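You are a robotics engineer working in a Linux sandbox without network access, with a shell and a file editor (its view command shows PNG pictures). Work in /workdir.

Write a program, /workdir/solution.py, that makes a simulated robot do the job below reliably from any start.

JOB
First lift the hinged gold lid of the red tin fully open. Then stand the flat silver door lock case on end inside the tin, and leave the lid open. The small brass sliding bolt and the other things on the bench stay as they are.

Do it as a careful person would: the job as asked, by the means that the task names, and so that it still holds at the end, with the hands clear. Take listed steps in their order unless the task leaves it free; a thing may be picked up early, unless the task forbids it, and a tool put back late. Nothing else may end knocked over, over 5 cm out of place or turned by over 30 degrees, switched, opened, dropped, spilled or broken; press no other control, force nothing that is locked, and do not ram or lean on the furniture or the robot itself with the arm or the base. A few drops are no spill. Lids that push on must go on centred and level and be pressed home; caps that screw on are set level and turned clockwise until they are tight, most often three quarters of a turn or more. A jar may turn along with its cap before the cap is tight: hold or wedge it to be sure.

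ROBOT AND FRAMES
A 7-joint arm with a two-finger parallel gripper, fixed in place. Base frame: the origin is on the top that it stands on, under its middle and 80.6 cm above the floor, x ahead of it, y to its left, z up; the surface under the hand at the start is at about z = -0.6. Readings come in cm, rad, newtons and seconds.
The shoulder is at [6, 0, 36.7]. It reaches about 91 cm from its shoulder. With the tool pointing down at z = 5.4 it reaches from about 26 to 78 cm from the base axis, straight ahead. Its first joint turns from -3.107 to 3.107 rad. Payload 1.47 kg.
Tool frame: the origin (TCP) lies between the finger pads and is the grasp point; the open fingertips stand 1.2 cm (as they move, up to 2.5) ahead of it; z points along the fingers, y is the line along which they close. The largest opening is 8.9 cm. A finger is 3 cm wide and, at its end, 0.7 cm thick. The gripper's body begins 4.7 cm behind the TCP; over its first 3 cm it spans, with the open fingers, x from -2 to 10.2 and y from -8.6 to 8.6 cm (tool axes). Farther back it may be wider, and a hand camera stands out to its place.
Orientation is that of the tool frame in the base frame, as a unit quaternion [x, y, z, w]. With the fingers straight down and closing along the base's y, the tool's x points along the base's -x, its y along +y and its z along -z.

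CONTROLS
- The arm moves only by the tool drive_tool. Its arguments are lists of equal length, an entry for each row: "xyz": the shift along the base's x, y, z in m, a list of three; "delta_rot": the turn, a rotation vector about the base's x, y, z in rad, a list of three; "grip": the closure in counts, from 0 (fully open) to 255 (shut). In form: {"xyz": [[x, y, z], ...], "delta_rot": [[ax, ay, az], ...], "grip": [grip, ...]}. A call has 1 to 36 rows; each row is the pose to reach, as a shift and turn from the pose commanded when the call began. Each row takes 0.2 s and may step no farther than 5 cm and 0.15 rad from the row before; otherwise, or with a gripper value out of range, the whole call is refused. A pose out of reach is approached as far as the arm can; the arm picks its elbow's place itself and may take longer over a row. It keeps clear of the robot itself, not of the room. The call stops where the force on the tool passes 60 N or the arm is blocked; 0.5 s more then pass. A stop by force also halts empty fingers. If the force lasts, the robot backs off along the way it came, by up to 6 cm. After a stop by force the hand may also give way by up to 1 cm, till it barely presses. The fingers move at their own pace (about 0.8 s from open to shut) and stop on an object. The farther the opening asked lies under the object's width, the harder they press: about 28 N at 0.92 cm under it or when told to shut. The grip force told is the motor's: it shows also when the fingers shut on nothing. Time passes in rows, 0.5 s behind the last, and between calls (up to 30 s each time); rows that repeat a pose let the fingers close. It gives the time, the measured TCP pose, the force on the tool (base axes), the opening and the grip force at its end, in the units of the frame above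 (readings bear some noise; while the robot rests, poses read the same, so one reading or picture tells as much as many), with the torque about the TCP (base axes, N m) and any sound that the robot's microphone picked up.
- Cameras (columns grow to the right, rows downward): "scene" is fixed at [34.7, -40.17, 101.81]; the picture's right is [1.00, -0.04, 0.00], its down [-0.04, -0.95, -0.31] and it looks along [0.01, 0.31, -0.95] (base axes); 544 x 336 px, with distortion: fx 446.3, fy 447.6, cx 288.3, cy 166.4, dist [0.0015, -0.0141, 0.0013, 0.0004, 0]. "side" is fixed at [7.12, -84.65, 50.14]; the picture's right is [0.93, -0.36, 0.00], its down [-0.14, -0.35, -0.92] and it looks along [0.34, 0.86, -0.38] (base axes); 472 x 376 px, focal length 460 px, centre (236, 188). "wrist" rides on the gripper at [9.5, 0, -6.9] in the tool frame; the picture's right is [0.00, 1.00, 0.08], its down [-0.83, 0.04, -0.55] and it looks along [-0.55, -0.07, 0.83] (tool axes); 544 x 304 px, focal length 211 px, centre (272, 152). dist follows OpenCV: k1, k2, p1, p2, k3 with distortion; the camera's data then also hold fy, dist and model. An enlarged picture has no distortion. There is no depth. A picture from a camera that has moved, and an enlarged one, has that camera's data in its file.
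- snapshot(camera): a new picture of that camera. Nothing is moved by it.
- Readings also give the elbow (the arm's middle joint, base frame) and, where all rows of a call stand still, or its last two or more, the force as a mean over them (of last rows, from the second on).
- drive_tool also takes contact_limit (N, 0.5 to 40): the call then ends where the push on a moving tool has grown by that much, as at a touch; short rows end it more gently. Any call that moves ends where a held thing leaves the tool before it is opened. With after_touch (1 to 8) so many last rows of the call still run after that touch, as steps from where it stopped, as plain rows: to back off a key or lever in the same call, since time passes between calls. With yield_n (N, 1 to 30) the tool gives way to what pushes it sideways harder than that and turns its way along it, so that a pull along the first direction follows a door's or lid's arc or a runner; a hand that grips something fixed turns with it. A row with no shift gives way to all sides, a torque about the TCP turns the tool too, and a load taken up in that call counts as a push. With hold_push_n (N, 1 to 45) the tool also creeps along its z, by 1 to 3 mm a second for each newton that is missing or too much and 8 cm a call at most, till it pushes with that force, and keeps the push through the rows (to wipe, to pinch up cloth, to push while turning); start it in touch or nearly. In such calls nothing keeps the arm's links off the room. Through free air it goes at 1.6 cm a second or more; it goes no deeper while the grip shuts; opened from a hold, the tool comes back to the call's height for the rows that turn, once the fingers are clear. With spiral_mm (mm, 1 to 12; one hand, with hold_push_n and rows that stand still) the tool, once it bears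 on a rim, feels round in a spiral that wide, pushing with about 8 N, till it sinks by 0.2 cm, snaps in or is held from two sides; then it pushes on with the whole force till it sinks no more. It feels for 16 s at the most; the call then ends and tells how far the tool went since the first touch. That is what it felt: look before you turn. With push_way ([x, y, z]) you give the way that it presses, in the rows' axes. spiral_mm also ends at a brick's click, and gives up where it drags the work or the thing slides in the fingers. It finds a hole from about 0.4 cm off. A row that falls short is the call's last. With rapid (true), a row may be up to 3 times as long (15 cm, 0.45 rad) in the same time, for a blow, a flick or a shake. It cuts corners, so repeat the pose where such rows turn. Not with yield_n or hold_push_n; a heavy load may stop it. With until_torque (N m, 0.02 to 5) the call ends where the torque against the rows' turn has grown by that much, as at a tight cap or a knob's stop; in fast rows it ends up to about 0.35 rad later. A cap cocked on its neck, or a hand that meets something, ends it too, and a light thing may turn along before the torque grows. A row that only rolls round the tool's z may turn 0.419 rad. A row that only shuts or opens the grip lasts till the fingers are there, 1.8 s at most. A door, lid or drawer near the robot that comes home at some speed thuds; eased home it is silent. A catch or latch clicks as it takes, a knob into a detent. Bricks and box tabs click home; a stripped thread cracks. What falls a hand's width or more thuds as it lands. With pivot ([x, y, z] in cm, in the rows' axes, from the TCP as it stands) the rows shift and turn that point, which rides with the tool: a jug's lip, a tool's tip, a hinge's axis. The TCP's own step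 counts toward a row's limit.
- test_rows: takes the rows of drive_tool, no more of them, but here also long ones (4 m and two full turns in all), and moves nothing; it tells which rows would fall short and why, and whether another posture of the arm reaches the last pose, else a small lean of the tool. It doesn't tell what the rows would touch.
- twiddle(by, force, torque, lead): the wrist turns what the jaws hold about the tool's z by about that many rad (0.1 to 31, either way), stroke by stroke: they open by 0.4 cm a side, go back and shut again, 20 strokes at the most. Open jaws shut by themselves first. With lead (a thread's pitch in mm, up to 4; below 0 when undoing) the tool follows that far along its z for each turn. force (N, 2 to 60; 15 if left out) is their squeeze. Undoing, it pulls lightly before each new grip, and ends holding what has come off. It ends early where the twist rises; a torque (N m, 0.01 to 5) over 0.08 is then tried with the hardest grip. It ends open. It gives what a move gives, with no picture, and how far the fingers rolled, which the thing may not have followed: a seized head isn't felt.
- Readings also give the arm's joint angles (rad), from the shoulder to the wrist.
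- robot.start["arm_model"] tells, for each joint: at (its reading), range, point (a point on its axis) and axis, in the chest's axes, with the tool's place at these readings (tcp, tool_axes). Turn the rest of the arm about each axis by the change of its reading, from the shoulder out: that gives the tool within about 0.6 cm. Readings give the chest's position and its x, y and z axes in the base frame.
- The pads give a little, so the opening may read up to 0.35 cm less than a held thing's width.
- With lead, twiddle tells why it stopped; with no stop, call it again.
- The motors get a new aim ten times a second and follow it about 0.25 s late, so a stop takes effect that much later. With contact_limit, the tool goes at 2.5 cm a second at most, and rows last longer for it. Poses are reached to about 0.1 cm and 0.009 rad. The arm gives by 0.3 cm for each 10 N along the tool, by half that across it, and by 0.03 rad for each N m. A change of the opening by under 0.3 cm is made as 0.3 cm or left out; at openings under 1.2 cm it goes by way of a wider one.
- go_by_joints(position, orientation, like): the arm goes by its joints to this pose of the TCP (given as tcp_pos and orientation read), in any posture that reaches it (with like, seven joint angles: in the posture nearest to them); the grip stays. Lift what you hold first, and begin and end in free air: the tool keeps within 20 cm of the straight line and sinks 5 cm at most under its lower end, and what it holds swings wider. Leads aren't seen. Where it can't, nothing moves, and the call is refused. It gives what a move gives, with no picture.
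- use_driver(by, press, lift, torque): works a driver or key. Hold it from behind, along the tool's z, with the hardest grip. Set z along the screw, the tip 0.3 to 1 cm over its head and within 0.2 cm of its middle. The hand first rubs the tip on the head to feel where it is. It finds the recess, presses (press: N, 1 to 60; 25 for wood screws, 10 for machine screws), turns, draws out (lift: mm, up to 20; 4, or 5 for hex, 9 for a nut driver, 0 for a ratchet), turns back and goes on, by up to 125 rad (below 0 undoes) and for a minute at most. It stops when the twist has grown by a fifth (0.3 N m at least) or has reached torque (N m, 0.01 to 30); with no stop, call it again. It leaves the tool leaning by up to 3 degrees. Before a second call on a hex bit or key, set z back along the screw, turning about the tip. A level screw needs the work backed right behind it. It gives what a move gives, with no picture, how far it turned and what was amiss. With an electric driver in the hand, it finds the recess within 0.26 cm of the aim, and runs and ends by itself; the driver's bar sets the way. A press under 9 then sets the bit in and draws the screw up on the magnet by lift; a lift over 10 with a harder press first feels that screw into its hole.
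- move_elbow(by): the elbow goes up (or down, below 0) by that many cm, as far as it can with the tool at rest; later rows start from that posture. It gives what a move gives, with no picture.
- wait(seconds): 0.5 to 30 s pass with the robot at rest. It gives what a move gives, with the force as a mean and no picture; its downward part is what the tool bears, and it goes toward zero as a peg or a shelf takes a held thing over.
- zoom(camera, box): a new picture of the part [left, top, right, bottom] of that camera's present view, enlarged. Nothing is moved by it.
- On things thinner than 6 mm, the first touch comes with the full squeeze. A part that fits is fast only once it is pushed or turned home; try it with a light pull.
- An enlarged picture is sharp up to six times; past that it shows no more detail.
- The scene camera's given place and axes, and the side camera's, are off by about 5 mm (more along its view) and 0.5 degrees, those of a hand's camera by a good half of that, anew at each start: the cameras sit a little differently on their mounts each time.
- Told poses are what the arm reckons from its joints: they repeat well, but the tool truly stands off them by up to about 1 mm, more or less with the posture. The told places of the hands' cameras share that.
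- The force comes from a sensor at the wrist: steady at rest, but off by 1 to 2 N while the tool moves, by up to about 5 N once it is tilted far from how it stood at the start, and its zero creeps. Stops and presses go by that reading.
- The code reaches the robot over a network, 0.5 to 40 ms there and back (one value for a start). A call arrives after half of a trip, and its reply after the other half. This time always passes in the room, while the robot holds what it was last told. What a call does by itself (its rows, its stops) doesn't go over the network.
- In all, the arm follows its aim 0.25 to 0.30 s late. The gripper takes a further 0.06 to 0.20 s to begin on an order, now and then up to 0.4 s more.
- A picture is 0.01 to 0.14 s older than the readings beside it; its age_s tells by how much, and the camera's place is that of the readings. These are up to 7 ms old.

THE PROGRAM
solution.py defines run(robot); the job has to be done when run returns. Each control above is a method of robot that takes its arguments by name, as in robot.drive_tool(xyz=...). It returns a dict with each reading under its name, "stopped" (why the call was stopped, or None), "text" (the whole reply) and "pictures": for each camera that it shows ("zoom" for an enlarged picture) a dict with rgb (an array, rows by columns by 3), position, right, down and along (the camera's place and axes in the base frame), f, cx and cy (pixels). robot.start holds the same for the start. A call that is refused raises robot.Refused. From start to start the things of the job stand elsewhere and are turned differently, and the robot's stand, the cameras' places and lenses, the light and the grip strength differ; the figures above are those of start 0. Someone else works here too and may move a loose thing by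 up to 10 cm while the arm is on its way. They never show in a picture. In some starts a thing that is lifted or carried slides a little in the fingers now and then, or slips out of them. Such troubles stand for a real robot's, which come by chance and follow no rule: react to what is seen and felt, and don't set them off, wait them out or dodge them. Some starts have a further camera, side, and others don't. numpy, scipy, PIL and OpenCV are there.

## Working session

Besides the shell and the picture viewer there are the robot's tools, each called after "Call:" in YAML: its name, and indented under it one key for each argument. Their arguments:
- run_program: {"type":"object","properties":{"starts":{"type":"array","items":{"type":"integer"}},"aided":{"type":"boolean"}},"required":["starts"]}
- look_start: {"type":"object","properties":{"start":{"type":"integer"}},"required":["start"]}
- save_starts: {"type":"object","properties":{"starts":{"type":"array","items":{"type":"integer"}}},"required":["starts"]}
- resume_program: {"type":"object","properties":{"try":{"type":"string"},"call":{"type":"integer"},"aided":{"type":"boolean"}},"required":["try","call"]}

Start 0 reads:
t: 0.0
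tcp_pos: [44.25, -7.85, 41.62]
orientation: [0.001, 1.0, 0.001, -0.001]
contact_force: [0.0, 0.0, 0.0]
ft_torque: [0.0, 0.0, 0.0]
finger_gap: 8.87
gripper_force: 0.1
joint angles: [-0.761, -0.342, 0.471, 2.089, 0.157, 1.365, 2.796]
elbow: [3.7, 5.49, 65.92]
chest position: [0.0, 0.01, 36.7]
chest axes: [[1.0, -0.0003, 0.0], [0.0003, 1.0, 0.0], [0.0, 0.0, 1.0]]
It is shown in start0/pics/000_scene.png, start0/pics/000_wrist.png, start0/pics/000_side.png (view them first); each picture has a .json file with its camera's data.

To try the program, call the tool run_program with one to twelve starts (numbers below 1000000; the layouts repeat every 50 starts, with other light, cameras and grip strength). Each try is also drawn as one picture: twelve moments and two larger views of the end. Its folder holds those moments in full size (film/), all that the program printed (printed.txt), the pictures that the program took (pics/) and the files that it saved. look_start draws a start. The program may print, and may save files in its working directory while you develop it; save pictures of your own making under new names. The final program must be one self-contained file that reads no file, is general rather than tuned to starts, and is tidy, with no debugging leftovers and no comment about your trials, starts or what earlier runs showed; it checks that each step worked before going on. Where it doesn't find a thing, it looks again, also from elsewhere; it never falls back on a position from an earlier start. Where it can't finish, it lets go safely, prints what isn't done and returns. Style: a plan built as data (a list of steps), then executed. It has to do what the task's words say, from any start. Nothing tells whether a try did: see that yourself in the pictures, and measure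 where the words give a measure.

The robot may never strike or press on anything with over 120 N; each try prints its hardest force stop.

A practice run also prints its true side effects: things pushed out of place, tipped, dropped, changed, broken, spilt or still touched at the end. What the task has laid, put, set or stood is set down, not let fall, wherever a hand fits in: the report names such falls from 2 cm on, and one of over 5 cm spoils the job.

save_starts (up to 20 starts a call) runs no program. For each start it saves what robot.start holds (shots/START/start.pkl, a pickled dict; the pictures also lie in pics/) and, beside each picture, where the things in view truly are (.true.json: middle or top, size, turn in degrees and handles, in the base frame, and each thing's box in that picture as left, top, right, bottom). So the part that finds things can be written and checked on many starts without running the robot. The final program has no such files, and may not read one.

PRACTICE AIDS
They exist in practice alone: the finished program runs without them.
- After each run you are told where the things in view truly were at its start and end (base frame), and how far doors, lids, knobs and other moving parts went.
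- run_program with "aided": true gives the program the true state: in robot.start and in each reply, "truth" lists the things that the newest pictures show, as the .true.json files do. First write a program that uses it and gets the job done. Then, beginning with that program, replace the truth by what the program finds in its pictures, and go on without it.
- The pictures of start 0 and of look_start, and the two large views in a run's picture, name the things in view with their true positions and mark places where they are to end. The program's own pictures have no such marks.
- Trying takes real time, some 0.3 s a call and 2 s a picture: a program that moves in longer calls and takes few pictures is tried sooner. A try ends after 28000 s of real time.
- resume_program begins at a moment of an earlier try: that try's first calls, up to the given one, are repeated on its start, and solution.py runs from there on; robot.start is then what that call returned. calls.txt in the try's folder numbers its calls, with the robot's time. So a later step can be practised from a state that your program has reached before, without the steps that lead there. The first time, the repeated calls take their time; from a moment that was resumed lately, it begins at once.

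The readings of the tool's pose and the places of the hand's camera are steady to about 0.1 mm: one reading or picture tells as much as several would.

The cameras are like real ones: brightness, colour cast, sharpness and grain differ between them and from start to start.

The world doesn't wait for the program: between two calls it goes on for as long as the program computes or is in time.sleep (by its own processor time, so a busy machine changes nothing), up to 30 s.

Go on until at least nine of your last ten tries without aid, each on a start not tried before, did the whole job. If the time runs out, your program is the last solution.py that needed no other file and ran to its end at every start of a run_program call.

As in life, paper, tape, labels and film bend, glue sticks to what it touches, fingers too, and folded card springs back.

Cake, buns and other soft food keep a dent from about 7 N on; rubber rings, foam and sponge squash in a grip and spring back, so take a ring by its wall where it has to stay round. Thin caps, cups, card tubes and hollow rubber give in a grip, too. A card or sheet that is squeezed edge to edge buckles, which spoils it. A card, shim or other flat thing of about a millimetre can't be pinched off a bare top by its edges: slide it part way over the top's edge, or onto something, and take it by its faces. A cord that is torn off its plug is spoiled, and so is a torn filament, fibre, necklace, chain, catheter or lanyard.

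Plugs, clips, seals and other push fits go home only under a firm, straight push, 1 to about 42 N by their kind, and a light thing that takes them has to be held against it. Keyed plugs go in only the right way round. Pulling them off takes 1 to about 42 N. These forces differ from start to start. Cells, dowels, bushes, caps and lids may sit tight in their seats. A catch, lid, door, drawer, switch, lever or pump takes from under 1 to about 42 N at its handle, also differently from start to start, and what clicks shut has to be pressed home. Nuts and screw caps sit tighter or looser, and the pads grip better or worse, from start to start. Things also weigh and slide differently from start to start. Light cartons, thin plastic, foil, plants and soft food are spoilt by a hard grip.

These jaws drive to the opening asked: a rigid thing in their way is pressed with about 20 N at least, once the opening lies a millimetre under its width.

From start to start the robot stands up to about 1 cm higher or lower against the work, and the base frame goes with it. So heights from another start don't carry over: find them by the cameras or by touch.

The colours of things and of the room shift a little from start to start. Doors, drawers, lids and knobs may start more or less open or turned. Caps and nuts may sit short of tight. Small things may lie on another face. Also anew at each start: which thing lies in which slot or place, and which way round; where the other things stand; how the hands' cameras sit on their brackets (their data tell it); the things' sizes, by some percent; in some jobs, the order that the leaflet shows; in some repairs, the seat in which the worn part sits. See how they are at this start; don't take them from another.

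```bash
cd /workdir; ls -laR . | head -50; cat start0/pics/*.json
```

```text
.:
total 16
drwxr-xr-x  4 agent agent 4096 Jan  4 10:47 .
drwxr-xr-x 22 root  root  4096 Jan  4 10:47 ..
drwxr-xr-x  2 agent agent 4096 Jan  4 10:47 pics
drwxr-xr-x  3 agent agent 4096 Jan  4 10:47 start0

./pics:
total 8
drwxr-xr-x 2 agent agent 4096 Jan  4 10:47 .
drwxr-xr-x 4 agent agent 4096 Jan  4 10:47 ..

./start0:
total 12
drwxr-xr-x 3 agent agent 4096 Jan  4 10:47 .
drwxr-xr-x 4 agent agent 4096 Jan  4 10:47 ..
drwxr-xr-x 2 agent agent 4096 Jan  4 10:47 pics

./start0/pics:
total 892
drwxr-xr-x 2 agent agent   4096 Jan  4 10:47 .
drwxr-xr-x 3 agent agent   4096 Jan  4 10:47 ..
-rw-r--r-- 1 agent agent    271 Jan  1  1970 000_scene.json
-rw-r--r-- 1 agent agent 293444 Jan  1  1970 000_scene.png
-rw-r--r-- 1 agent agent    195 Jan  1  1970 000_side.json
-rw-r--r-- 1 agent agent 315670 Jan  1  1970 000_side.png
-rw-r--r-- 1 agent agent    195 Jan  1  1970 000_wrist.json
-rw-r--r-- 1 agent agent 277648 Jan  1  1970 000_wrist.png
{"position": [34.7, -40.17, 101.81], "right": [0.9991, -0.0432, 0.0], "down": [-0.0411, -0.9511, -0.306], "along": [0.0132, 0.3057, -0.952], "f": 446.3, "cx": 288.3, "cy": 166.4, "fy": 447.6, "dist": [0.0015, -0.0141, 0.0013, 0.0004, 0], "model": "radial", "age_s": 0.07}{"position": [7.12, -84.65, 50.14], "right": [0.9317, -0.3632, 0.0], "down": [-0.1381, -0.3543, -0.9249], "along": [0.3359, 0.8617, -0.3803], "f": 459.8, "cx": 236.0, "cy": 188.0, "age_s": 0.093}{"position": [34.83, -7.86, 48.52], "right": [0.0037, 0.9969, -0.078], "down": [0.8352, 0.0398, 0.5484], "along": [0.5498, -0.0672, -0.8326], "f": 211.4, "cx": 272.0, "cy": 152.0, "age_s": 0.096}
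```

View /workdir/start0/pics/000_scene.png

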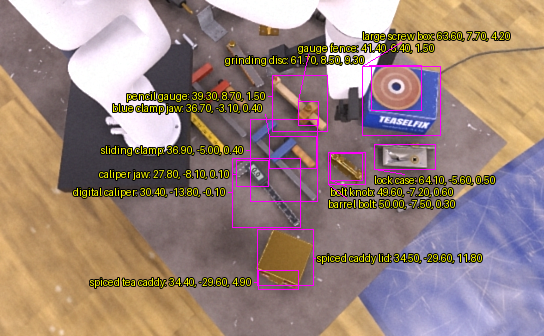

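View /workdir/start0/pics/000_wrist.png

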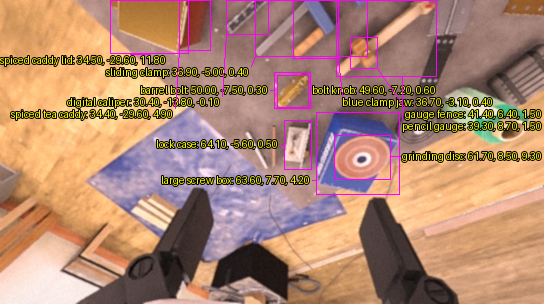

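View /workdir/start0/pics/000_side.png

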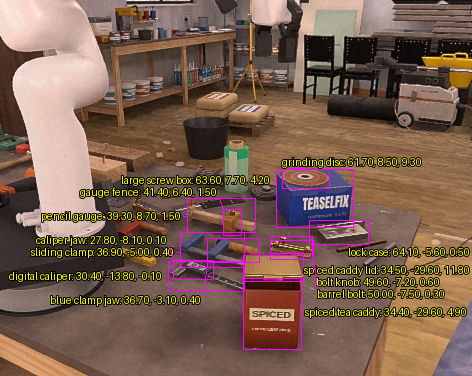

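Call:
save_starts:
  starts: [0,1,2,3,4,5,6,7,8,9,10,11,12,13,14,15,16,17,18,19]

```text
shots/0: start.pkl, pics/000_scene.true.json, pics/000_wrist.true.json, pics/000_side.true.json
shots/1: start.pkl, pics/000_scene.true.json, pics/000_wrist.true.json, pics/000_side.true.json
shots/2: start.pkl, pics/000_scene.true.json, pics/000_wrist.true.json, pics/000_side.true.json
shots/3: start.pkl, pics/000_scene.true.json, pics/000_wrist.true.json, pics/000_side.true.json
shots/4: start.pkl, pics/000_scene.true.json, pics/000_wrist.true.json, pics/000_side.true.json
shots/5: start.pkl, pics/000_scene.true.json, pics/000_wrist.true.json, pics/000_side.true.json
shots/6: start.pkl, pics/000_scene.true.json, pics/000_wrist.true.json, pics/000_side.true.json
shots/7: start.pkl, pics/000_scene.true.json, pics/000_wrist.true.json, pics/000_side.true.json
shots/8: start.pkl, pics/000_scene.true.json, pics/000_wrist.true.json, pics/000_side.true.json
shots/9: start.pkl, pics/000_scene.true.json, pics/000_wrist.true.json, pics/000_side.true.json
shots/10: start.pkl, pics/000_scene.true.json, pics/000_wrist.true.json, pics/000_side.true.json
shots/11: start.pkl, pics/000_scene.true.json, pics/000_wrist.true.json, pics/000_side.true.json
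shots/12: start.pkl, pics/000_scene.true.json, pics/000_wrist.true.json, pics/000_side.true.json
shots/13: start.pkl, pics/000_scene.true.json, pics/000_wrist.true.json, pics/000_side.true.json
shots/14: start.pkl, pics/000_scene.true.json, pics/000_wrist.true.json, pics/000_side.true.json
shots/15: start.pkl, pics/000_scene.true.json, pics/000_wrist.true.json, pics/000_side.true.json
shots/16: start.pkl, pics/000_scene.true.json, pics/000_wrist.true.json, pics/000_side.true.json
shots/17: start.pkl, pics/000_scene.true.json, pics/000_wrist.true.json, pics/000_side.true.json
shots/18: start.pkl, pics/000_scene.true.json, pics/000_wrist.true.json, pics/000_side.true.json
shots/19: start.pkl, pics/000_scene.true.json, pics/000_wrist.true.json, pics/000_side.true.json
```

```bash
cd /workdir; ls -R shots | head -40; cat shots/0/pics/*scene*.true.json; nproc; free -g; python3 -c "import cv2,scipy,numpy;print(cv2.__version__,scipy.__version__,numpy.__version__)"; pip list 2>/dev/null
```

```text
shots:
0
1
10
11
12
13
14
15
16
17
18
19
2
3
4
5
6
7
8
9

shots/0:
pics
start.pkl

shots/0/pics:
000_scene.json
000_scene.png
000_scene.true.json
000_side.json
000_side.png
000_side.true.json
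000_wrist.json
000_wrist.png
000_wrist.true.json

shots/1:
pics
start.pkl
{"time_s": 0.0, "things": [{"name": "spiced caddy lid", "centre": [34.5, -29.6, 11.8], "handles": [[32.4, -34.1, 12.9]], "moves": "turns", "axis": [-0.91, 0.41, 0.0], "pivot": [36.3, -25.5, 10.6], "now": 11.7, "shut_open": [0.0, 105.0], "box": [257, 229, 313, 285]}, {"name": "lock case", "centre": [64.1, -5.6, 0.5], "size": [14.4, 5.0, 2.1], "yaw": -6.0, "tilt": 0, "foot_top_z": [-0.6, 1.5], "box": [374, 144, 435, 169]}, {"name": "grinding disc", "centre": [61.7, 8.5, 9.3], "size": [11.6, 11.6, 0.5], "yaw": 11.0, "tilt": 0, "foot_top_z": [9.0, 9.5], "box": [371, 65, 421, 110]}, {"name": "bolt knob", "centre": [49.6, -7.2, 0.6], "handles": [[48.6, -6.2, 2.1]], "moves": "slides", "axis": [0.73, -0.69, 0.0], "now": -0.0, "shut_open": [0.0, 2.9], "box": [330, 153, 362, 180]}, {"name": "barrel bolt", "centre": [50.0, -7.5, 0.3], "size": [8.7, 3.3, 1.8], "yaw": -43.0, "tilt": 0, "foot_top_z": [-0.6, 1.2], "box": [328, 152, 365, 184]}, {"name": "blue clamp jaw", "centre": [36.7, -3.1, 0.4], "handles": [[40.1, -4.9, 0.4]], "moves": "slides", "axis": [0.65, -0.76, 0.0], "now": -3.45, "shut_open": [-3.4, 10.8], "box": [269, 136, 316, 168]}, {"name": "gauge fence", "centre": [41.4, 6.4, 1.5], "handles": [[41.4, 6.4, 2.0]], "moves": "slides", "axis": [-0.67, 0.74, 0.0], "now": 0.0, "shut_open": [0.0, 8.2], "box": [298, 101, 318, 125]}, {"name": "sliding clamp", "centre": [36.9, -5.0, 0.4], "size": [21.7, 7.4, 2.0], "yaw": -49.0, "tilt": 0, "foot_top_z": [-0.6, 1.4], "box": [250, 119, 317, 201]}, {"name": "pencil gauge", "centre": [39.3, 8.7, 1.5], "size": [17.4, 2.3, 4.1], "yaw": -48.0, "tilt": 0, "foot_top_z": [-0.6, 3.5], "box": [272, 75, 327, 131]}, {"name": "digital caliper", "centre": [30.4, -13.8, -0.1],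 "size": [20.0, 4.8, 1.0], "yaw": -54.0, "tilt": 0, "foot_top_z": [-0.6, 0.4], "box": [232, 158, 300, 227]}, {"name": "spiced tea caddy", "centre": [34.4, -29.6, 4.9], "size": [8.6, 8.6, 11.0], "yaw": -24.0, "tilt": 0, "foot_top_z": [-0.6, 10.4], "box": [258, 270, 298, 289]}, {"name": "caliper jaw", "centre": [27.8, -8.1, 0.1], "handles": [[28.7, -8.8, 0.2]], "moves": "slides", "axis": [0.59, -0.81, 0.0], "now": -0.0, "shut_open": [0.0, 11.0], "box": [236, 160, 268, 186]}, {"name": "large screw box", "centre": [63.6, 7.7, 4.2], "size": [15.5, 12.4, 9.6], "yaw": -11.0, "tilt": 0, "foot_top_z": [-0.6, 9.0], "box": [362, 66, 440, 135]}]}2
               total        used        free      shared  buff/cache   available
Mem:               3           0           3           0           0           3
Swap:              0           0           0
4.12.0 1.16.1 2.3.5
```

Call:
save_starts:
  starts: [20,21,22,23,24,25,26,27,28,29,30,31,32,33,34,35,36,37,38,39]

```text
shots/20: start.pkl, pics/000_scene.true.json, pics/000_wrist.true.json, pics/000_side.true.json
shots/21: start.pkl, pics/000_scene.true.json, pics/000_wrist.true.json, pics/000_side.true.json
shots/22: start.pkl, pics/000_scene.true.json, pics/000_wrist.true.json, pics/000_side.true.json
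shots/23: start.pkl, pics/000_scene.true.json, pics/000_wrist.true.json, pics/000_side.true.json
shots/24: start.pkl, pics/000_scene.true.json, pics/000_wrist.true.json, pics/000_side.true.json
shots/25: start.pkl, pics/000_scene.true.json, pics/000_wrist.true.json, pics/000_side.true.json
shots/26: start.pkl, pics/000_scene.true.json, pics/000_wrist.true.json, pics/000_side.true.json
shots/27: start.pkl, pics/000_scene.true.json, pics/000_wrist.true.json, pics/000_side.true.json
shots/28: start.pkl, pics/000_scene.true.json, pics/000_wrist.true.json, pics/000_side.true.json
shots/29: start.pkl, pics/000_scene.true.json, pics/000_wrist.true.json, pics/000_side.true.json
shots/30: start.pkl, pics/000_scene.true.json, pics/000_wrist.true.json, pics/000_side.true.json
shots/31: start.pkl, pics/000_scene.true.json, pics/000_wrist.true.json, pics/000_side.true.json
shots/32: start.pkl, pics/000_scene.true.json, pics/000_wrist.true.json, pics/000_side.true.json
shots/33: start.pkl, pics/000_scene.true.json, pics/000_wrist.true.json, pics/000_side.true.json
shots/34: start.pkl, pics/000_scene.true.json, pics/000_wrist.true.json, pics/000_side.true.json
shots/35: start.pkl, pics/000_scene.true.json, pics/000_wrist.true.json, pics/000_side.true.json
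shots/36: start.pkl, pics/000_scene.true.json, pics/000_wrist.true.json, pics/000_side.true.json
shots/37: start.pkl, pics/000_scene.true.json, pics/000_wrist.true.json, pics/000_side.true.json
shots/38: start.pkl, pics/000_scene.true.json, pics/000_wrist.true.json, pics/000_side.true.json
shots/39: start.pkl, pics/000_scene.true.json, pics/000_wrist.true.json, pics/000_side.true.json
```

```bash
cd /workdir; cat > summ.py <<'E'
import json,glob,pickle,sys
import numpy as np
for s in sorted(int(p.split('/')[1]) for p in glob.glob('shots/*')):
    st=pickle.load(open(f'shots/{s}/start.pkl','rb'))
    th={}
    for f in glob.glob(f'shots/{s}/pics/*.true.json'):
        for t in json.load(open(f))['things']: th[t['name']]=t
    print(s,list(st['pictures']),st['tcp_pos'],st['pictures']['scene']['position'])
    for n in th:
        if 'caddy' in n or 'lock' in n:
            t=dict(th[n]);t.pop('box');t.pop('name');print('    ',n,*[f'{k}={v}' for k,v in t.items()])
    print('     ',[n for n in th if 'caddy' not in n and 'lock' not in n])
E
python3 summ.py | head -150; python3 -c "
import pickle
s=pickle.load(open('shots/0/start.pkl','rb'))
for k,v in s.items():
    if k!='pictures':print(k,v)
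print({k:[x for x in v] for k,v in s['pictures'].items()})"
```

```text
0 ['scene', 'wrist', 'side'] [44.25, -7.85, 41.62] [ 34.7  -40.17 101.81]
     spiced caddy lid centre=[34.5, -29.6, 11.8] handles=[[32.4, -34.1, 12.9]] moves=turns axis=[-0.91, 0.41, 0.0] pivot=[36.3, -25.5, 10.6] now=11.7 shut_open=[0.0, 105.0]
     lock case centre=[64.1, -5.6, 0.5] size=[14.4, 5.0, 2.1] yaw=-6.0 tilt=0 foot_top_z=[-0.6, 1.5]
     spiced tea caddy centre=[34.4, -29.6, 4.9] size=[8.6, 8.6, 11.0] yaw=-24.0 tilt=0 foot_top_z=[-0.6, 10.4]
      ['grinding disc', 'bolt knob', 'barrel bolt', 'blue clamp jaw', 'gauge fence', 'sliding clamp', 'pencil gauge', 'digital caliper', 'caliper jaw', 'large screw box']
1 ['scene', 'wrist', 'side'] [45.55, -20.62, 35.64] [ -2.03 -49.08 103.32]
     spiced caddy lid centre=[11.9, -53.4, 12.4] handles=[[6.6, -53.1, 13.1]] moves=turns axis=[0.06, 1.0, 0.0] pivot=[16.7, -53.7, 11.5] now=6.7 shut_open=[0.0, 105.0]
     lock case centre=[51.1, -48.8, 0.8] size=[15.3, 5.3, 2.2] yaw=-49.0 tilt=0 foot_top_z=[-0.3, 1.9]
      ['masking film roll', 'grinding disc', 'gauge fence', 'pencil gauge', 'strap hinge leaf', 'strap hinge', 'large screw box', 'steel butt hinge leaf', 'blue clamp jaw', 'sliding clamp', 'backing pad', 'bolt knob', 'bevel tongue', 'steel butt hinge']
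2 ['scene', 'wrist', 'side'] [9.58, -49.03, 36.5] [ 59.17 -51.88 100.8 ]
     spiced caddy lid centre=[6.3, -56.9, 11.5] handles=[[10.6, -60.3, 11.5]] moves=turns axis=[-0.62, -0.78, 0.0] pivot=[2.4, -53.8, 11.2] now=-0.0 shut_open=[0.0, 105.0]
     lock case centre=[48.8, -51.6, 0.3] size=[15.5, 5.4, 2.3] yaw=-38.0 tilt=0 foot_top_z=[-0.9, 1.4]
     spiced tea caddy centre=[6.2, -56.8, 5.1] size=[9.3, 9.3, 11.9] yaw=52.0 tilt=0 foot_top_z=[-0.9, 11.0]
      ['digital caliper', 'caliper jaw', 'blue clamp jaw', 'sliding clamp']
3 ['scene', 'wrist', 'side'] [33.21, -32.25, 42.68] [ 53.18 -46.81 103.93]
     spiced caddy lid centre=[3.9, -52.2, 12.6] handles=[[2.8, -57.7, 12.6]] moves=turns axis=[-0.98, 0.21, 0.0] pivot=[5.0, -47.2, 12.2] now=-0.0 shut_open=[0.0, 105.0]
     lock case centre=[47.1, -48.2, 1.0] size=[16.0, 5.6, 2.3] yaw=-50.0 tilt=0 foot_top_z=[-0.2, 2.2]
      ['gauge fence', 'grinding disc', 'pencil gauge', 'blue clamp jaw', 'bolt knob', 'barrel bolt', 'sliding clamp']
4 ['scene', 'wrist', 'side'] [28.81, -31.58, 39.33] [ 54.14 -48.03  96.61]
     spiced caddy lid centre=[21.8, -52.9, 10.5] handles=[[24.1, -57.2, 10.6]] moves=turns axis=[-0.88, -0.48, 0.0] pivot=[19.6, -49.0, 10.3] now=-0.0 shut_open=[0.0, 105.0]
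     lock case centre=[48.8, -44.3, 0.5] size=[13.9, 4.9, 2.0] yaw=-47.0 tilt=0 foot_top_z=[-0.5, 1.5]
     spiced tea caddy centre=[21.7, -52.8, 4.8] size=[8.3, 8.3, 10.7] yaw=29.0 tilt=0 foot_top_z=[-0.5, 10.1]
      ['blue clamp jaw', 'bolt knob', 'gauge fence', 'sliding clamp', 'barrel bolt', 'digital caliper', 'caliper jaw', 'pencil gauge', 'grinding disc', 'strap hinge leaf']
5 ['scene', 'wrist', 'side'] [37.67, 10.71, 37.25] [ 65.16  -4.25 106.15]
     spiced caddy lid centre=[61.4, -31.9, 13.9] handles=[[61.4, -26.4, 15.1]] moves=turns axis=[1.0, 0.0, 0.0] pivot=[61.4, -36.9, 12.5] now=11.9 shut_open=[0.0, 105.0]
     lock case centre=[73.1, -15.7, 1.2] size=[16.1, 5.6, 2.4] yaw=-4.0 tilt=0 foot_top_z=[0.0, 2.4]
      ['bevel tongue', 'sliding bevel', 'red clamp jaw', 'steel butt hinge leaf', 'steel butt hinge', 'masking film roll', 'brass butt hinge leaf', 'pencil gauge', 'sliding clamp', 'brass butt hinge', 'strap hinge', 'gauge fence', 'angle bracket']
6 ['scene', 'wrist', 'side'] [38.01, -36.37, 40.1] [ 16.71 -62.06 101.61]
     spiced caddy lid centre=[18.1, -51.3, 11.5] handles=[[14.6, -55.2, 11.6]] moves=turns axis=[-0.75, 0.66, 0.0] pivot=[21.2, -47.7, 11.2] now=-0.0 shut_open=[0.0, 105.0]
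     lock case centre=[51.5, -47.3, 0.7] size=[14.9, 5.2, 2.2] yaw=-50.0 tilt=0 foot_top_z=[-0.3, 1.8]
stopped None
text t: 0.0
tcp_pos: [44.25, -7.85, 41.62]
orientation: [0.001, 1.0, 0.001, -0.001]
contact_force: [0.0, 0.0, 0.0]
ft_torque: [0.0, 0.0, 0.0]
finger_gap: 8.87
gripper_force: 0.1
joint angles: [-0.761, -0.342, 0.471, 2.089, 0.157, 1.365, 2.796]
elbow: [3.7, 5.49, 65.92]
chest position: [0.0, 0.01, 36.7]
chest axes: [[1.0, -0.0003, 0.0], [0.0003, 1.0, 0.0], [0.0, 0.0, 1.0]]
t 0.0
tcp_pos [44.25, -7.85, 41.62]
orientation [0.001, 1.0, 0.001, -0.001]
contact_force [0.0, 0.0, 0.0]
ft_torque [0.0, 0.0, 0.0]
finger_gap 8.87
gripper_force 0.1
joint angles [-0.761, -0.342, 0.471, 2.089, 0.157, 1.365, 2.796]
elbow [3.7, 5.49, 65.92]
chest position [0.0, 0.01, 36.7]
chest axes [[1.0, -0.0003, 0.0], [0.0003, 1.0, 0.0], [0.0, 0.0, 1.0]]
arm_model {'at': [-0.76061, -0.34243, 0.47072, 2.08829, 0.15743, 1.36467, 2.79584], 'range': [[-3.05433, 3.05433], [-2.02458, 2.05949], [-3.05433, 3.05433], [-0.05236, 3.15905], [-3.05433, 3.05433], [-1.65806, 3.10669], [-3.05433, 3.05433]], 'point': [[6.0, 0.0, 0.0], [6.0, 0.0, 0.0], [-1.13, 6.78, 27.6], [3.71, 5.47, 29.17], [37.13, -5.3, 29.61], [37.13, -5.3, 29.61], [44.27, -7.86, 19.9]], 'axis': [[0.0, 0.0, 1.0], [0.6894, 0.7244, 0.0], [-0.2432, 0.2315, 0.9419], [0.3049, 0.9401, -0.1523], [0.9205, -0.3319, -0.206], [0.3394, 0.9406, 0.0012], [-0.0009, 0.0016, -1.0]], 'slides': [False, False, False, False, False, False, False], 'tcp': [44.26, -7.84, 4.92], 'tool_axes': [[-1.0, 0.0006, 0.0009], [0.0006, 1.0, 0.0016], [-0.0009, 0.0016, -1.0]]}
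{'scene': ['position', 'right', 'down', 'along', 'f', 'cx', 'cy', 'fy', 'dist', 'model', 'age_s', 'rgb'], 'wrist': ['position', 'right', 'down', 'along', 'f', 'cx', 'cy', 'age_s', 'rgb'], 'side': ['position', 'right', 'down', 'along', 'f', 'cx', 'cy', 'age_s', 'rgb']}Traceback (most recent call last):
  File "/workdir/summ.py", line 11, in <module>
    t=dict(th[n]);t.pop('box');t.pop('name');print('    ',n,*[f'{k}={v}' for k,v in t.items()])
                  ~~~~~^^^^^^^
KeyError: 'box'
```

```bash
cd /workdir; sed -i "s/t.pop('box')/t.pop('box',0)/" summ.py; python3 summ.py | grep -v "^      \[" | sed 's/moves=turns//; s/shut_open=.0.0, 105.0.//' | tail -n +22; cat > mont.py <<'E'
import sys,cv2,numpy as np
def mont(files,out,cols=3,scale=1,labels=None):
    ims=[cv2.imread(f) if isinstance(f,str) else f for f in files]
    h=max(i.shape[0] for i in ims);w=max(i.shape[1] for i in ims)
    rows=(len(ims)+cols-1)//cols
    M=np.zeros((rows*h,cols*w,3),np.uint8)
    for k,i in enumerate(ims):
        i=i.copy()
        l=labels[k] if labels else (files[k] if isinstance(files[k],str) else '')
        cv2.putText(i,str(l)[-40:],(2,12),0,0.4,(0,0,0),3);cv2.putText(i,str(l)[-40:],(2,12),0,0.4,(0,255,255),1)
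        M[k//cols*h:k//cols*h+i.shape[0],k%cols*w:k%cols*w+i.shape[1]]=i
    if scale!=1:M=cv2.resize(M,None,fx=scale,fy=scale,interpolation=cv2.INTER_AREA if scale<1 else cv2.INTER_CUBIC)
    cv2.imwrite(out,M)
if __name__=='__main__':
    mont(sys.argv[4:],sys.argv[1],int(sys.argv[2]),float(sys.argv[3]))
E
python3 mont.py /tmp/a.png 3 1 shots/{1,2,3,4,5,6,7,8,9,10,11,12}/pics/000_scene.png; python3 mont.py /tmp/b.png 4 1 shots/{1,2,3,4,5,6,7,8,9,10,11,12}/pics/000_side.png;python3 mont.py /tmp/c.png 3 1 shots/{1,2,3,4,5,6,7,8,9,10,11,12}/pics/000_wrist.png
```

```text
6 ['scene', 'wrist', 'side'] [38.01, -36.37, 40.1] [ 16.71 -62.06 101.61]
     spiced caddy lid centre=[18.1, -51.3, 11.5] handles=[[14.6, -55.2, 11.6]]  axis=[-0.75, 0.66, 0.0] pivot=[21.2, -47.7, 11.2] now=-0.0 
     lock case centre=[51.5, -47.3, 0.7] size=[14.9, 5.2, 2.2] yaw=-50.0 tilt=0 foot_top_z=[-0.3, 1.8]
     inside of the spiced caddy top=[18.1, -51.2, -0.1] size=[7.9, 7.9] yaw=-42.0
     spiced tea caddy centre=[18.1, -51.2, 5.4] size=[8.9, 8.9, 11.4] yaw=-42.0 tilt=0 foot_top_z=[-0.3, 11.1]
     lock latch centre=[55.4, -47.3, 0.5] handles=[[56.1, -46.8, 0.5]] moves=slides axis=[-0.77, -0.64, 0.0] now=-0.0 shut_open=[0.0, 1.1]
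7 ['scene', 'wrist', 'side'] [46.69, -14.76, 41.27] [ 38.06 -20.45 109.9 ]
     spiced caddy lid centre=[31.5, -19.4, 11.1] handles=[[36.8, -18.9, 11.2]]  axis=[0.08, -1.0, 0.0] pivot=[26.8, -19.7, 10.9] now=-0.0 
     lock case centre=[68.0, -3.0, 0.4] size=[14.9, 5.2, 2.2] yaw=-10.0 tilt=0 foot_top_z=[-0.7, 1.5]
     spiced tea caddy centre=[31.4, -19.4, 5.0] size=[8.9, 8.9, 11.4] yaw=94.0 tilt=0 foot_top_z=[-0.7, 10.7]
8 ['scene', 'wrist', 'side'] [-14.96, -39.1, 36.03] [-14.64 -57.89 102.92]
     spiced caddy lid centre=[13.2, -57.6, 11.7] handles=[[9.7, -53.7, 11.7]]  axis=[0.74, 0.68, 0.0] pivot=[16.4, -61.0, 11.4] now=-0.0 
     lock case centre=[43.8, -56.5, 1.1] size=[14.7, 5.1, 2.2] yaw=-48.0 tilt=0 foot_top_z=[0.0, 2.1]
     inside of the spiced caddy top=[13.3, -57.6, 0.2] size=[7.8, 7.8] yaw=-137.0
9 ['scene', 'wrist', 'side'] [21.2, -28.96, 37.29] [ 14.21 -26.7  103.12]
     spiced caddy lid centre=[9.2, -58.4, 11.3] handles=[[11.5, -53.8, 11.3]]  axis=[0.9, -0.44, 0.0] pivot=[7.1, -62.7, 11.0] now=-0.0 
     lock case centre=[50.8, -50.6, 0.6] size=[14.7, 5.2, 2.2] yaw=-41.0 tilt=0 foot_top_z=[-0.4, 1.7]
10 ['scene', 'wrist', 'side'] [22.24, 37.25, 46.3] [43.34  0.31 99.56]
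     spiced caddy lid centre=[37.7, 14.6, 12.7] handles=[[32.6, 12.3, 13.2]]  axis=[-0.42, 0.91, 0.0] pivot=[42.3, 16.8, 11.9] now=5.3 
     lock case centre=[30.9, 47.1, 0.7] size=[15.9, 5.6, 2.3] yaw=34.0 tilt=0 foot_top_z=[-0.5, 1.8]
11 ['scene', 'wrist', 'side'] [34.69, -25.45, 41.34] [ 44.5  -33.81 106.05]
     spiced caddy lid centre=[5.9, -44.6, 12.3] handles=[[7.0, -39.9, 13.7]]  axis=[0.97, -0.22, 0.0] pivot=[4.9, -48.9, 10.8] now=15.7 
     lock case centre=[47.6, -48.6, 0.6] size=[14.4, 5.1, 2.1] yaw=-44.0 tilt=0 foot_top_z=[-0.5, 1.7]
     inside of the spiced caddy top=[5.9, -44.5, -0.3] size=[7.7, 7.7] yaw=167.0
12 ['scene', 'wrist', 'side'] [5.47, -49.21, 43.79] [ 43.57 -49.17 102.54]
     spiced caddy lid centre=[20.3, -51.6, 13.2] handles=[[21.7, -56.6, 14.8]]  axis=[-0.96, -0.28, 0.0] pivot=[19.0, -47.1, 11.5] now=16.5 
     lock case centre=[44.6, -52.9, 0.6] size=[15.5, 5.4, 2.3] yaw=-55.0 tilt=0 foot_top_z=[-0.6, 1.7]
     spiced tea caddy centre=[20.4, -51.8, 5.4] size=[9.3, 9.3, 11.9] yaw=16.0 tilt=0 foot_top_z=[-0.6, 11.3]
13 ['scene', 'wrist', 'side'] [28.32, -42.58, 36.04] [ 57.11 -20.96 109.29]
     spiced caddy lid centre=[29.5, -35.7, 12.0] handles=[[24.2, -35.5, 12.6]]  axis=[0.04, 1.0, 0.0] pivot=[34.3, -35.8, 11.1] now=6.7 
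     lock case centre=[69.2, -14.3, 0.5] size=[15.1, 5.3, 2.2] yaw=-15.0 tilt=0 foot_top_z=[-0.6, 1.6]
     spiced tea caddy centre=[29.6, -35.7, 5.2] size=[9.0, 9.0, 11.5] yaw=-92.0 tilt=0 foot_top_z=[-0.6, 10.9]
14 ['scene', 'wrist', 'side'] [10.14, -42.27, 43.09] [ 47.33 -38.91 101.45]
     spiced caddy lid centre=[13.2, -56.0, 12.1] handles=[[17.9, -53.4, 12.2]]  axis=[0.48, -0.88, 0.0] pivot=[8.9, -58.3, 11.8] now=-0.0 
     lock case centre=[43.2, -54.3, 1.1] size=[15.2, 5.3, 2.2] yaw=-50.0 tilt=0 foot_top_z=[0.0, 2.2]
     spiced tea caddy centre=[13.1, -56.0, 5.8] size=[9.1, 9.1, 11.7] yaw=118.0 tilt=0 foot_top_z=[0.0, 11.7]
15 ['scene', 'wrist', 'side'] [40.26, -15.82, 37.25] [ 19.4  -66.44 102.32]
     spiced caddy lid centre=[22.1, -57.4, 12.6] handles=[[26.6, -60.8, 12.6]]  axis=[-0.61, -0.79, 0.0] pivot=[18.0, -54.2, 12.3] now=-0.0 
     lock case centre=[52.4, -48.8, 0.9] size=[16.1, 5.6, 2.4] yaw=-46.0 tilt=0 foot_top_z=[-0.2, 2.1]
16 ['scene', 'wrist', 'side'] [34.21, -38.98, 34.35] [ 34.92 -28.02 105.34]
     spiced caddy lid centre=[5.2, -58.0, 11.4] handles=[[0.5, -55.9, 11.4]]  axis=[0.41, 0.91, 0.0] pivot=[9.4, -59.9, 11.1] now=-0.0 
     lock case centre=[49.4, -53.1, 0.8] size=[14.6, 5.1, 2.1] yaw=-44.0 tilt=0 foot_top_z=[-0.3, 1.9]
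     lock latch centre=[53.2, -52.8, 0.5] handles=[[53.8, -52.1, 0.6]] moves=slides axis=[-0.69, -0.72, 0.0] now=-0.0 shut_open=[0.0, 1.1]
17 ['scene', 'wrist', 'side'] [26.1, -33.21, 37.65] [ 55.76  -2.48 105.7 ]
     spiced caddy lid centre=[52.3, -38.6, 12.8] handles=[[47.6, -39.7, 14.5]]  axis=[-0.23, 0.97, 0.0] pivot=[56.4, -37.5, 11.0] now=19.3 
     lock case centre=[75.4, -3.7, 0.7] size=[14.5, 5.1, 2.1] yaw=-8.0 tilt=0 foot_top_z=[-0.3, 1.8]
     spiced tea caddy centre=[52.0, -38.6, 5.2] size=[8.7, 8.7, 11.1] yaw=-76.0 tilt=0 foot_top_z=[-0.3, 10.8]
18 ['scene', 'wrist', 'side'] [9.66, -41.25, 35.88] [ -3.41 -45.05  99.84]
     spiced caddy lid centre=[6.3, -55.7, 10.3] handles=[[1.6, -56.9, 10.3]]  axis=[-0.25, 0.97, 0.0] pivot=[10.6, -54.6, 10.0] now=-0.0 
     lock case centre=[44.7, -51.2, 0.3] size=[13.8, 4.8, 2.0] yaw=-68.0 tilt=0 foot_top_z=[-0.7, 1.3]
     spiced tea caddy centre=[6.4, -55.7, 4.6] size=[8.3, 8.3, 10.6] yaw=-76.0 tilt=0 foot_top_z=[-0.7, 9.9]
19 ['scene', 'wrist', 'side'] [23.71, -38.19, 43.14] [ 35.85  37.98 137.06]
     spiced caddy lid centre=[30.6, -33.2, 12.8] handles=[[25.3, -33.8, 13.6]]  axis=[-0.12, 0.99, 0.0] pivot=[35.4, -32.6, 11.7] now=8.3 
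     lock case centre=[66.6, 1.0, 0.9] size=[15.4, 5.4, 2.3] yaw=-8.0 tilt=0 foot_top_z=[-0.2, 2.0]
     spiced tea caddy centre=[30.6, -33.2, 5.7] size=[9.3, 9.3, 11.8] yaw=-83.0 tilt=0 foot_top_z=[-0.2, 11.6]
20 ['scene', 'wrist', 'side'] [37.86, -36.36, 41.61] [ 63.76   4.11 102.75]
     spiced caddy lid centre=[39.6, -48.2, 13.6] handles=[[43.9, -45.7, 15.5]]  axis=[0.51, -0.86, 0.0] pivot=[35.8, -50.5, 11.6] now=20.5 
     lock case centre=[68.3, -7.6, 0.9] size=[15.2, 5.3, 2.2] yaw=-15.0 tilt=0 foot_top_z=[-0.2, 2.0]
     spiced tea caddy centre=[39.9, -48.1, 5.6] size=[9.1, 9.1, 11.6] yaw=121.0 tilt=0 foot_top_z=[-0.2, 11.4]
21 ['scene', 'wrist', 'side'] [41.5, 26.56, 41.57] [ 74.27  40.01 102.85]
     spiced caddy lid centre=[76.0, 10.1, 11.5] handles=[[74.4, 5.2, 12.4]]  axis=[-0.95, 0.3, 0.0] pivot=[77.4, 14.5, 10.5] now=9.0 
     lock case centre=[70.5, 46.5, 0.1] size=[14.7, 5.2, 2.2] yaw=37.0 tilt=0 foot_top_z=[-1.0, 1.2]
22 ['scene', 'wrist', 'side'] [0.41, -52.09, 36.02] [ 31.2  -27.74 110.95]
     spiced caddy lid centre=[2.0, -40.7, 12.1] handles=[[2.5, -46.2, 12.2]]  axis=[-1.0, -0.09, 0.0] pivot=[1.5, -35.7, 11.8] now=-0.0 
     lock case centre=[41.2, -57.4, 0.9] size=[15.5, 5.4, 2.3] yaw=-56.0 tilt=0 foot_top_z=[-0.2, 2.0]
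     spiced tea caddy centre=[2.0, -40.6, 5.7] size=[9.3, 9.3, 11.9] yaw=5.0 tilt=0 foot_top_z=[-0.2, 11.7]
23 ['scene', 'wrist', 'side'] [28.43, -29.93, 39.0] [  8.18 -54.24  99.93]
     spiced caddy lid centre=[14.0, -49.6, 11.0] handles=[[16.9, -45.5, 11.7]]  axis=[0.82, -0.57, 0.0] pivot=[11.4, -53.3, 10.2] now=6.9 
     lock case centre=[50.2, -42.5, 0.1] size=[14.3, 5.0, 2.1] yaw=-46.0 tilt=0 foot_top_z=[-0.9, 1.2]
     spiced tea caddy centre=[14.0, -49.6, 4.6] size=[8.6, 8.6, 10.9] yaw=145.0 tilt=0 foot_top_z=[-0.9, 10.0]
24 ['scene', 'wrist', 'side'] [38.5, 37.0, 38.08] [ 72.39   8.09 110.59]
     spiced caddy lid centre=[68.2, -8.7, 12.4] handles=[[72.4, -12.2, 13.2]]  axis=[-0.64, -0.77, 0.0] pivot=[64.3, -5.5, 11.4] now=7.7 
     lock case centre=[75.9, 39.1, 0.2] size=[15.9, 5.6, 2.3] yaw=34.0 tilt=0 foot_top_z=[-1.0, 1.4]
     inside of the spiced caddy top=[68.1, -8.7, -0.8] size=[8.5, 8.5] yaw=50.0
25 ['scene', 'wrist', 'side'] [13.38, -41.45, 43.63] [ 39.26 -26.03 101.4 ]
     spiced caddy lid centre=[34.0, -52.2, 12.7] handles=[[30.6, -47.8, 13.3]]  axis=[0.78, 0.62, 0.0] pivot=[37.1, -56.1, 11.9] now=5.7 
     lock case centre=[51.7, -47.4, 0.8] size=[15.8, 5.5, 2.3] yaw=-47.0 tilt=0 foot_top_z=[-0.4, 2.0]
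26 ['scene', 'wrist', 'side'] [35.21, -30.69, 39.23] [ 76.29 -16.57 100.79]
     spiced caddy lid centre=[34.8, -40.6, 13.5] handles=[[33.0, -35.5, 15.2]]  axis=[0.94, 0.33, 0.0] pivot=[36.3, -45.2, 11.6] now=17.1 
     lock case centre=[62.6, -3.3, 0.3] size=[16.1, 5.6, 2.4] yaw=-12.0 tilt=0 foot_top_z=[-0.8, 1.5]
     spiced tea caddy centre=[34.7, -40.4, 5.3] size=[9.6, 9.6, 12.3] yaw=-161.0 tilt=0 foot_top_z=[-0.8, 11.5]
27 ['scene', 'wrist', 'side'] [22.92, -36.33, 44.82] [ 79.26 -40.55 109.44]
     spiced caddy lid centre=[74.5, -41.6, 13.2] handles=[[71.3, -45.8, 14.9]]  axis=[-0.79, 0.61, 0.0] pivot=[77.4, -37.8, 11.3] now=17.7 
     lock case centre=[84.0, -19.5, 0.2] size=[15.8, 5.5, 2.3] yaw=-7.0 tilt=0 foot_top_z=[-0.9, 1.4]
28 ['scene', 'wrist', 'side'] [37.78, -10.31, 44.33] [57.05 23.36 93.61]
     spiced caddy lid centre=[52.3, -14.9, 11.1] handles=[[53.8, -19.7, 11.1]]  axis=[-0.95, -0.31, 0.0] pivot=[50.8, -10.5, 10.8] now=-0.0 
     lock case centre=[63.5, -3.2, 0.6] size=[14.4, 5.1, 2.1] yaw=-15.0 tilt=0 foot_top_z=[-0.4, 1.7]
     inside of the spiced caddy top=[52.2, -14.8, -0.3] size=[7.7, 7.7] yaw=18.0
     spiced tea caddy centre=[52.2, -14.8, 5.1] size=[8.7, 8.7, 11.1] yaw=18.0 tilt=0 foot_top_z=[-0.4, 10.6]
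29 ['scene', 'wrist', 'side'] [5.24, -35.92, 38.09] [ 32.14 -15.14 102.44]
     spiced caddy lid centre=[9.3, -50.2, 11.9] handles=[[4.7, -46.9, 12.0]]  axis=[0.58, 0.81, 0.0] pivot=[13.5, -53.2, 11.6] now=-0.0 
     lock case centre=[43.6, -49.4, 0.2] size=[16.1, 5.6, 2.4] yaw=-55.0 tilt=0 foot_top_z=[-1.0, 1.4]
     spiced tea caddy centre=[9.4, -50.3, 5.2] size=[9.7, 9.7, 12.4] yaw=-126.0 tilt=0 foot_top_z=[-1.0, 11.4]
30 ['scene', 'wrist', 'side'] [44.39, -13.24, 36.61] [ 42.82 -36.11 105.34]
     spiced caddy lid centre=[39.0, -37.0, 13.2] handles=[[43.2, -34.4, 15.1]]  axis=[0.53, -0.85, 0.0] pivot=[35.3, -39.3, 11.2] now=20.6 
     lock case centre=[67.1, -4.6, 0.7] size=[14.9, 5.2, 2.2] yaw=-6.0 tilt=0 foot_top_z=[-0.4, 1.8]
     spiced tea caddy centre=[39.2, -36.9, 5.4] size=[9.0, 9.0, 11.4] yaw=122.0 tilt=0 foot_top_z=[-0.4, 11.1]
31 ['scene', 'wrist', 'side'] [42.75, 7.95, 39.83] [ 37.37  34.42 103.28]
     spiced caddy lid centre=[62.2, 3.4, 11.2] handles=[[62.2, -1.8, 11.8]]  axis=[-1.0, 0.01, 0.0] pivot=[62.3, 8.0, 10.5] now=5.8 
     lock case centre=[76.0, 39.3, 0.1] size=[14.7, 5.1, 2.2] yaw=29.0 tilt=0 foot_top_z=[-0.9, 1.2]
     spiced tea caddy centre=[62.2, 3.4, 4.7] size=[8.8, 8.8, 11.3] yaw=-1.0 tilt=0 foot_top_z=[-0.9, 10.3]
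32 ['scene', 'wrist', 'side'] [37.06, -20.64, 39.88] [ 22.44 -25.9  103.52]
     spiced caddy lid centre=[18.2, -48.6, 10.9] handles=[[21.4, -44.5, 11.0]]  axis=[0.79, -0.61, 0.0] pivot=[15.4, -52.3, 10.6] now=-0.0 
     lock case centre=[49.7, -45.7, 0.3] size=[14.7, 5.1, 2.2] yaw=-48.0 tilt=0 foot_top_z=[-0.8, 1.4]
33 ['scene', 'wrist', 'side'] [3.8, -42.58, 34.77] [ 30.14 -18.18 100.82]
     spiced caddy lid centre=[10.2, -48.5, 12.0] handles=[[6.5, -51.7, 13.1]]  axis=[-0.66, 0.75, 0.0] pivot=[13.5, -45.5, 10.8] now=11.9 
     lock case centre=[42.3, -47.8, 0.7] size=[14.3, 5.0, 2.1] yaw=-65.0 tilt=0 foot_top_z=[-0.3, 1.8]
     spiced tea caddy centre=[10.1, -48.5, 5.1] size=[8.6, 8.6, 10.9] yaw=-49.0 tilt=0 foot_top_z=[-0.3, 10.6]
34 ['scene', 'wrist', 'side'] [39.09, 2.63, 42.31] [68.77  0.43 99.19]
     spiced caddy lid centre=[70.2, 11.3, 10.4] handles=[[74.4, 8.8, 10.4]]  axis=[-0.51, -0.86, 0.0] pivot=[66.3, 13.6, 10.1] now=-0.0 
     lock case centre=[68.0, 48.7, 0.3] size=[13.9, 4.9, 2.0] yaw=46.0 tilt=0 foot_top_z=[-0.7, 1.3]
35 ['scene', 'wrist', 'side'] [13.11, 42.98, 43.55] [ 26.65  53.02 102.63]
     spiced caddy lid centre=[35.7, 9.6, 12.6] handles=[[37.8, 14.2, 14.0]]  axis=[0.9, -0.43, 0.0] pivot=[33.7, 5.6, 11.1] now=15.1 
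     lock case centre=[24.9, 49.9, 0.6] size=[14.9, 5.2, 2.2] yaw=43.0 tilt=0 foot_top_z=[-0.5, 1.7]
     inside of the spiced caddy top=[35.7, 9.7, -0.3] size=[7.9, 7.9] yaw=154.0
36 ['scene', 'wrist', 'side'] [39.75, -24.22, 38.45] [ 54.77 -31.19  95.71]
     spiced caddy lid centre=[34.1, -51.5, 10.7] handles=[[32.9, -46.5, 10.8]]  axis=[0.97, 0.23, 0.0] pivot=[35.2, -56.0, 10.5] now=-0.0 
     lock case centre=[52.0, -42.1, 0.3] size=[14.5, 5.1, 2.1] yaw=-34.0 tilt=0 foot_top_z=[-0.8, 1.3]
     inside of the spiced caddy top=[34.1, -51.6, -0.6] size=[7.7, 7.7] yaw=-167.0
     spiced tea caddy centre=[34.1, -51.6, 4.8] size=[8.7, 8.7, 11.1] yaw=-167.0 tilt=0 foot_top_z=[-0.8, 10.3]
37 ['scene', 'wrist', 'side'] [51.31, -1.35, 36.55] [ 69.96 -23.11 102.31]
     spiced caddy lid centre=[67.4, -45.4, 10.1] handles=[[66.3, -40.6, 10.1]]  axis=[0.98, 0.22, 0.0] pivot=[68.3, -49.7, 9.8] now=-0.0 
     lock case centre=[83.3, -25.1, 0.0] size=[13.9, 4.9, 2.0] yaw=2.0 tilt=0 foot_top_z=[-1.0, 1.1]
     inside of the spiced caddy top=[67.4, -45.5, -0.8] size=[7.4, 7.4] yaw=-167.0
38 ['scene', 'wrist', 'side'] [32.13, -39.69, 40.78] [  7.69 -49.93  99.14]
     spiced caddy lid centre=[26.8, -46.7, 14.4] handles=[[24.7, -41.8, 16.3]]  axis=[0.92, 0.4, 0.0] pivot=[28.7, -51.1, 12.4] now=19.1 
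     lock case centre=[46.8, -46.0, 1.1] size=[16.1, 5.6, 2.4] yaw=-46.0 tilt=0 foot_top_z=[-0.1, 2.3]
     spiced tea caddy centre=[26.7, -46.5, 6.1] size=[9.6, 9.6, 12.3] yaw=-157.0 tilt=0 foot_top_z=[-0.1, 12.3]
     lock latch centre=[51.1, -45.8, 0.8] handles=[[51.8, -45.2, 0.9]] moves=slides axis=[-0.72, -0.69, 0.0] now=-0.0 shut_open=[0.0, 1.2]
39 ['scene', 'wrist', 'side'] [48.37, -22.16, 37.83] [ 15.8   27.42 107.14]
     spiced caddy lid centre=[53.6, 3.9, 11.3] handles=[[58.7, 3.8, 11.3]]  axis=[-0.03, -1.0, 0.0] pivot=[48.9, 4.1, 11.0] now=-0.0 
     lock case centre=[61.7, 40.6, 0.8] size=[14.5, 5.1, 2.1] yaw=33.0 tilt=0 foot_top_z=[-0.3, 1.9]
     spiced tea caddy centre=[53.5, 3.9, 5.3] size=[8.7, 8.7, 11.1] yaw=88.0 tilt=0 foot_top_z=[-0.3, 10.9]
```

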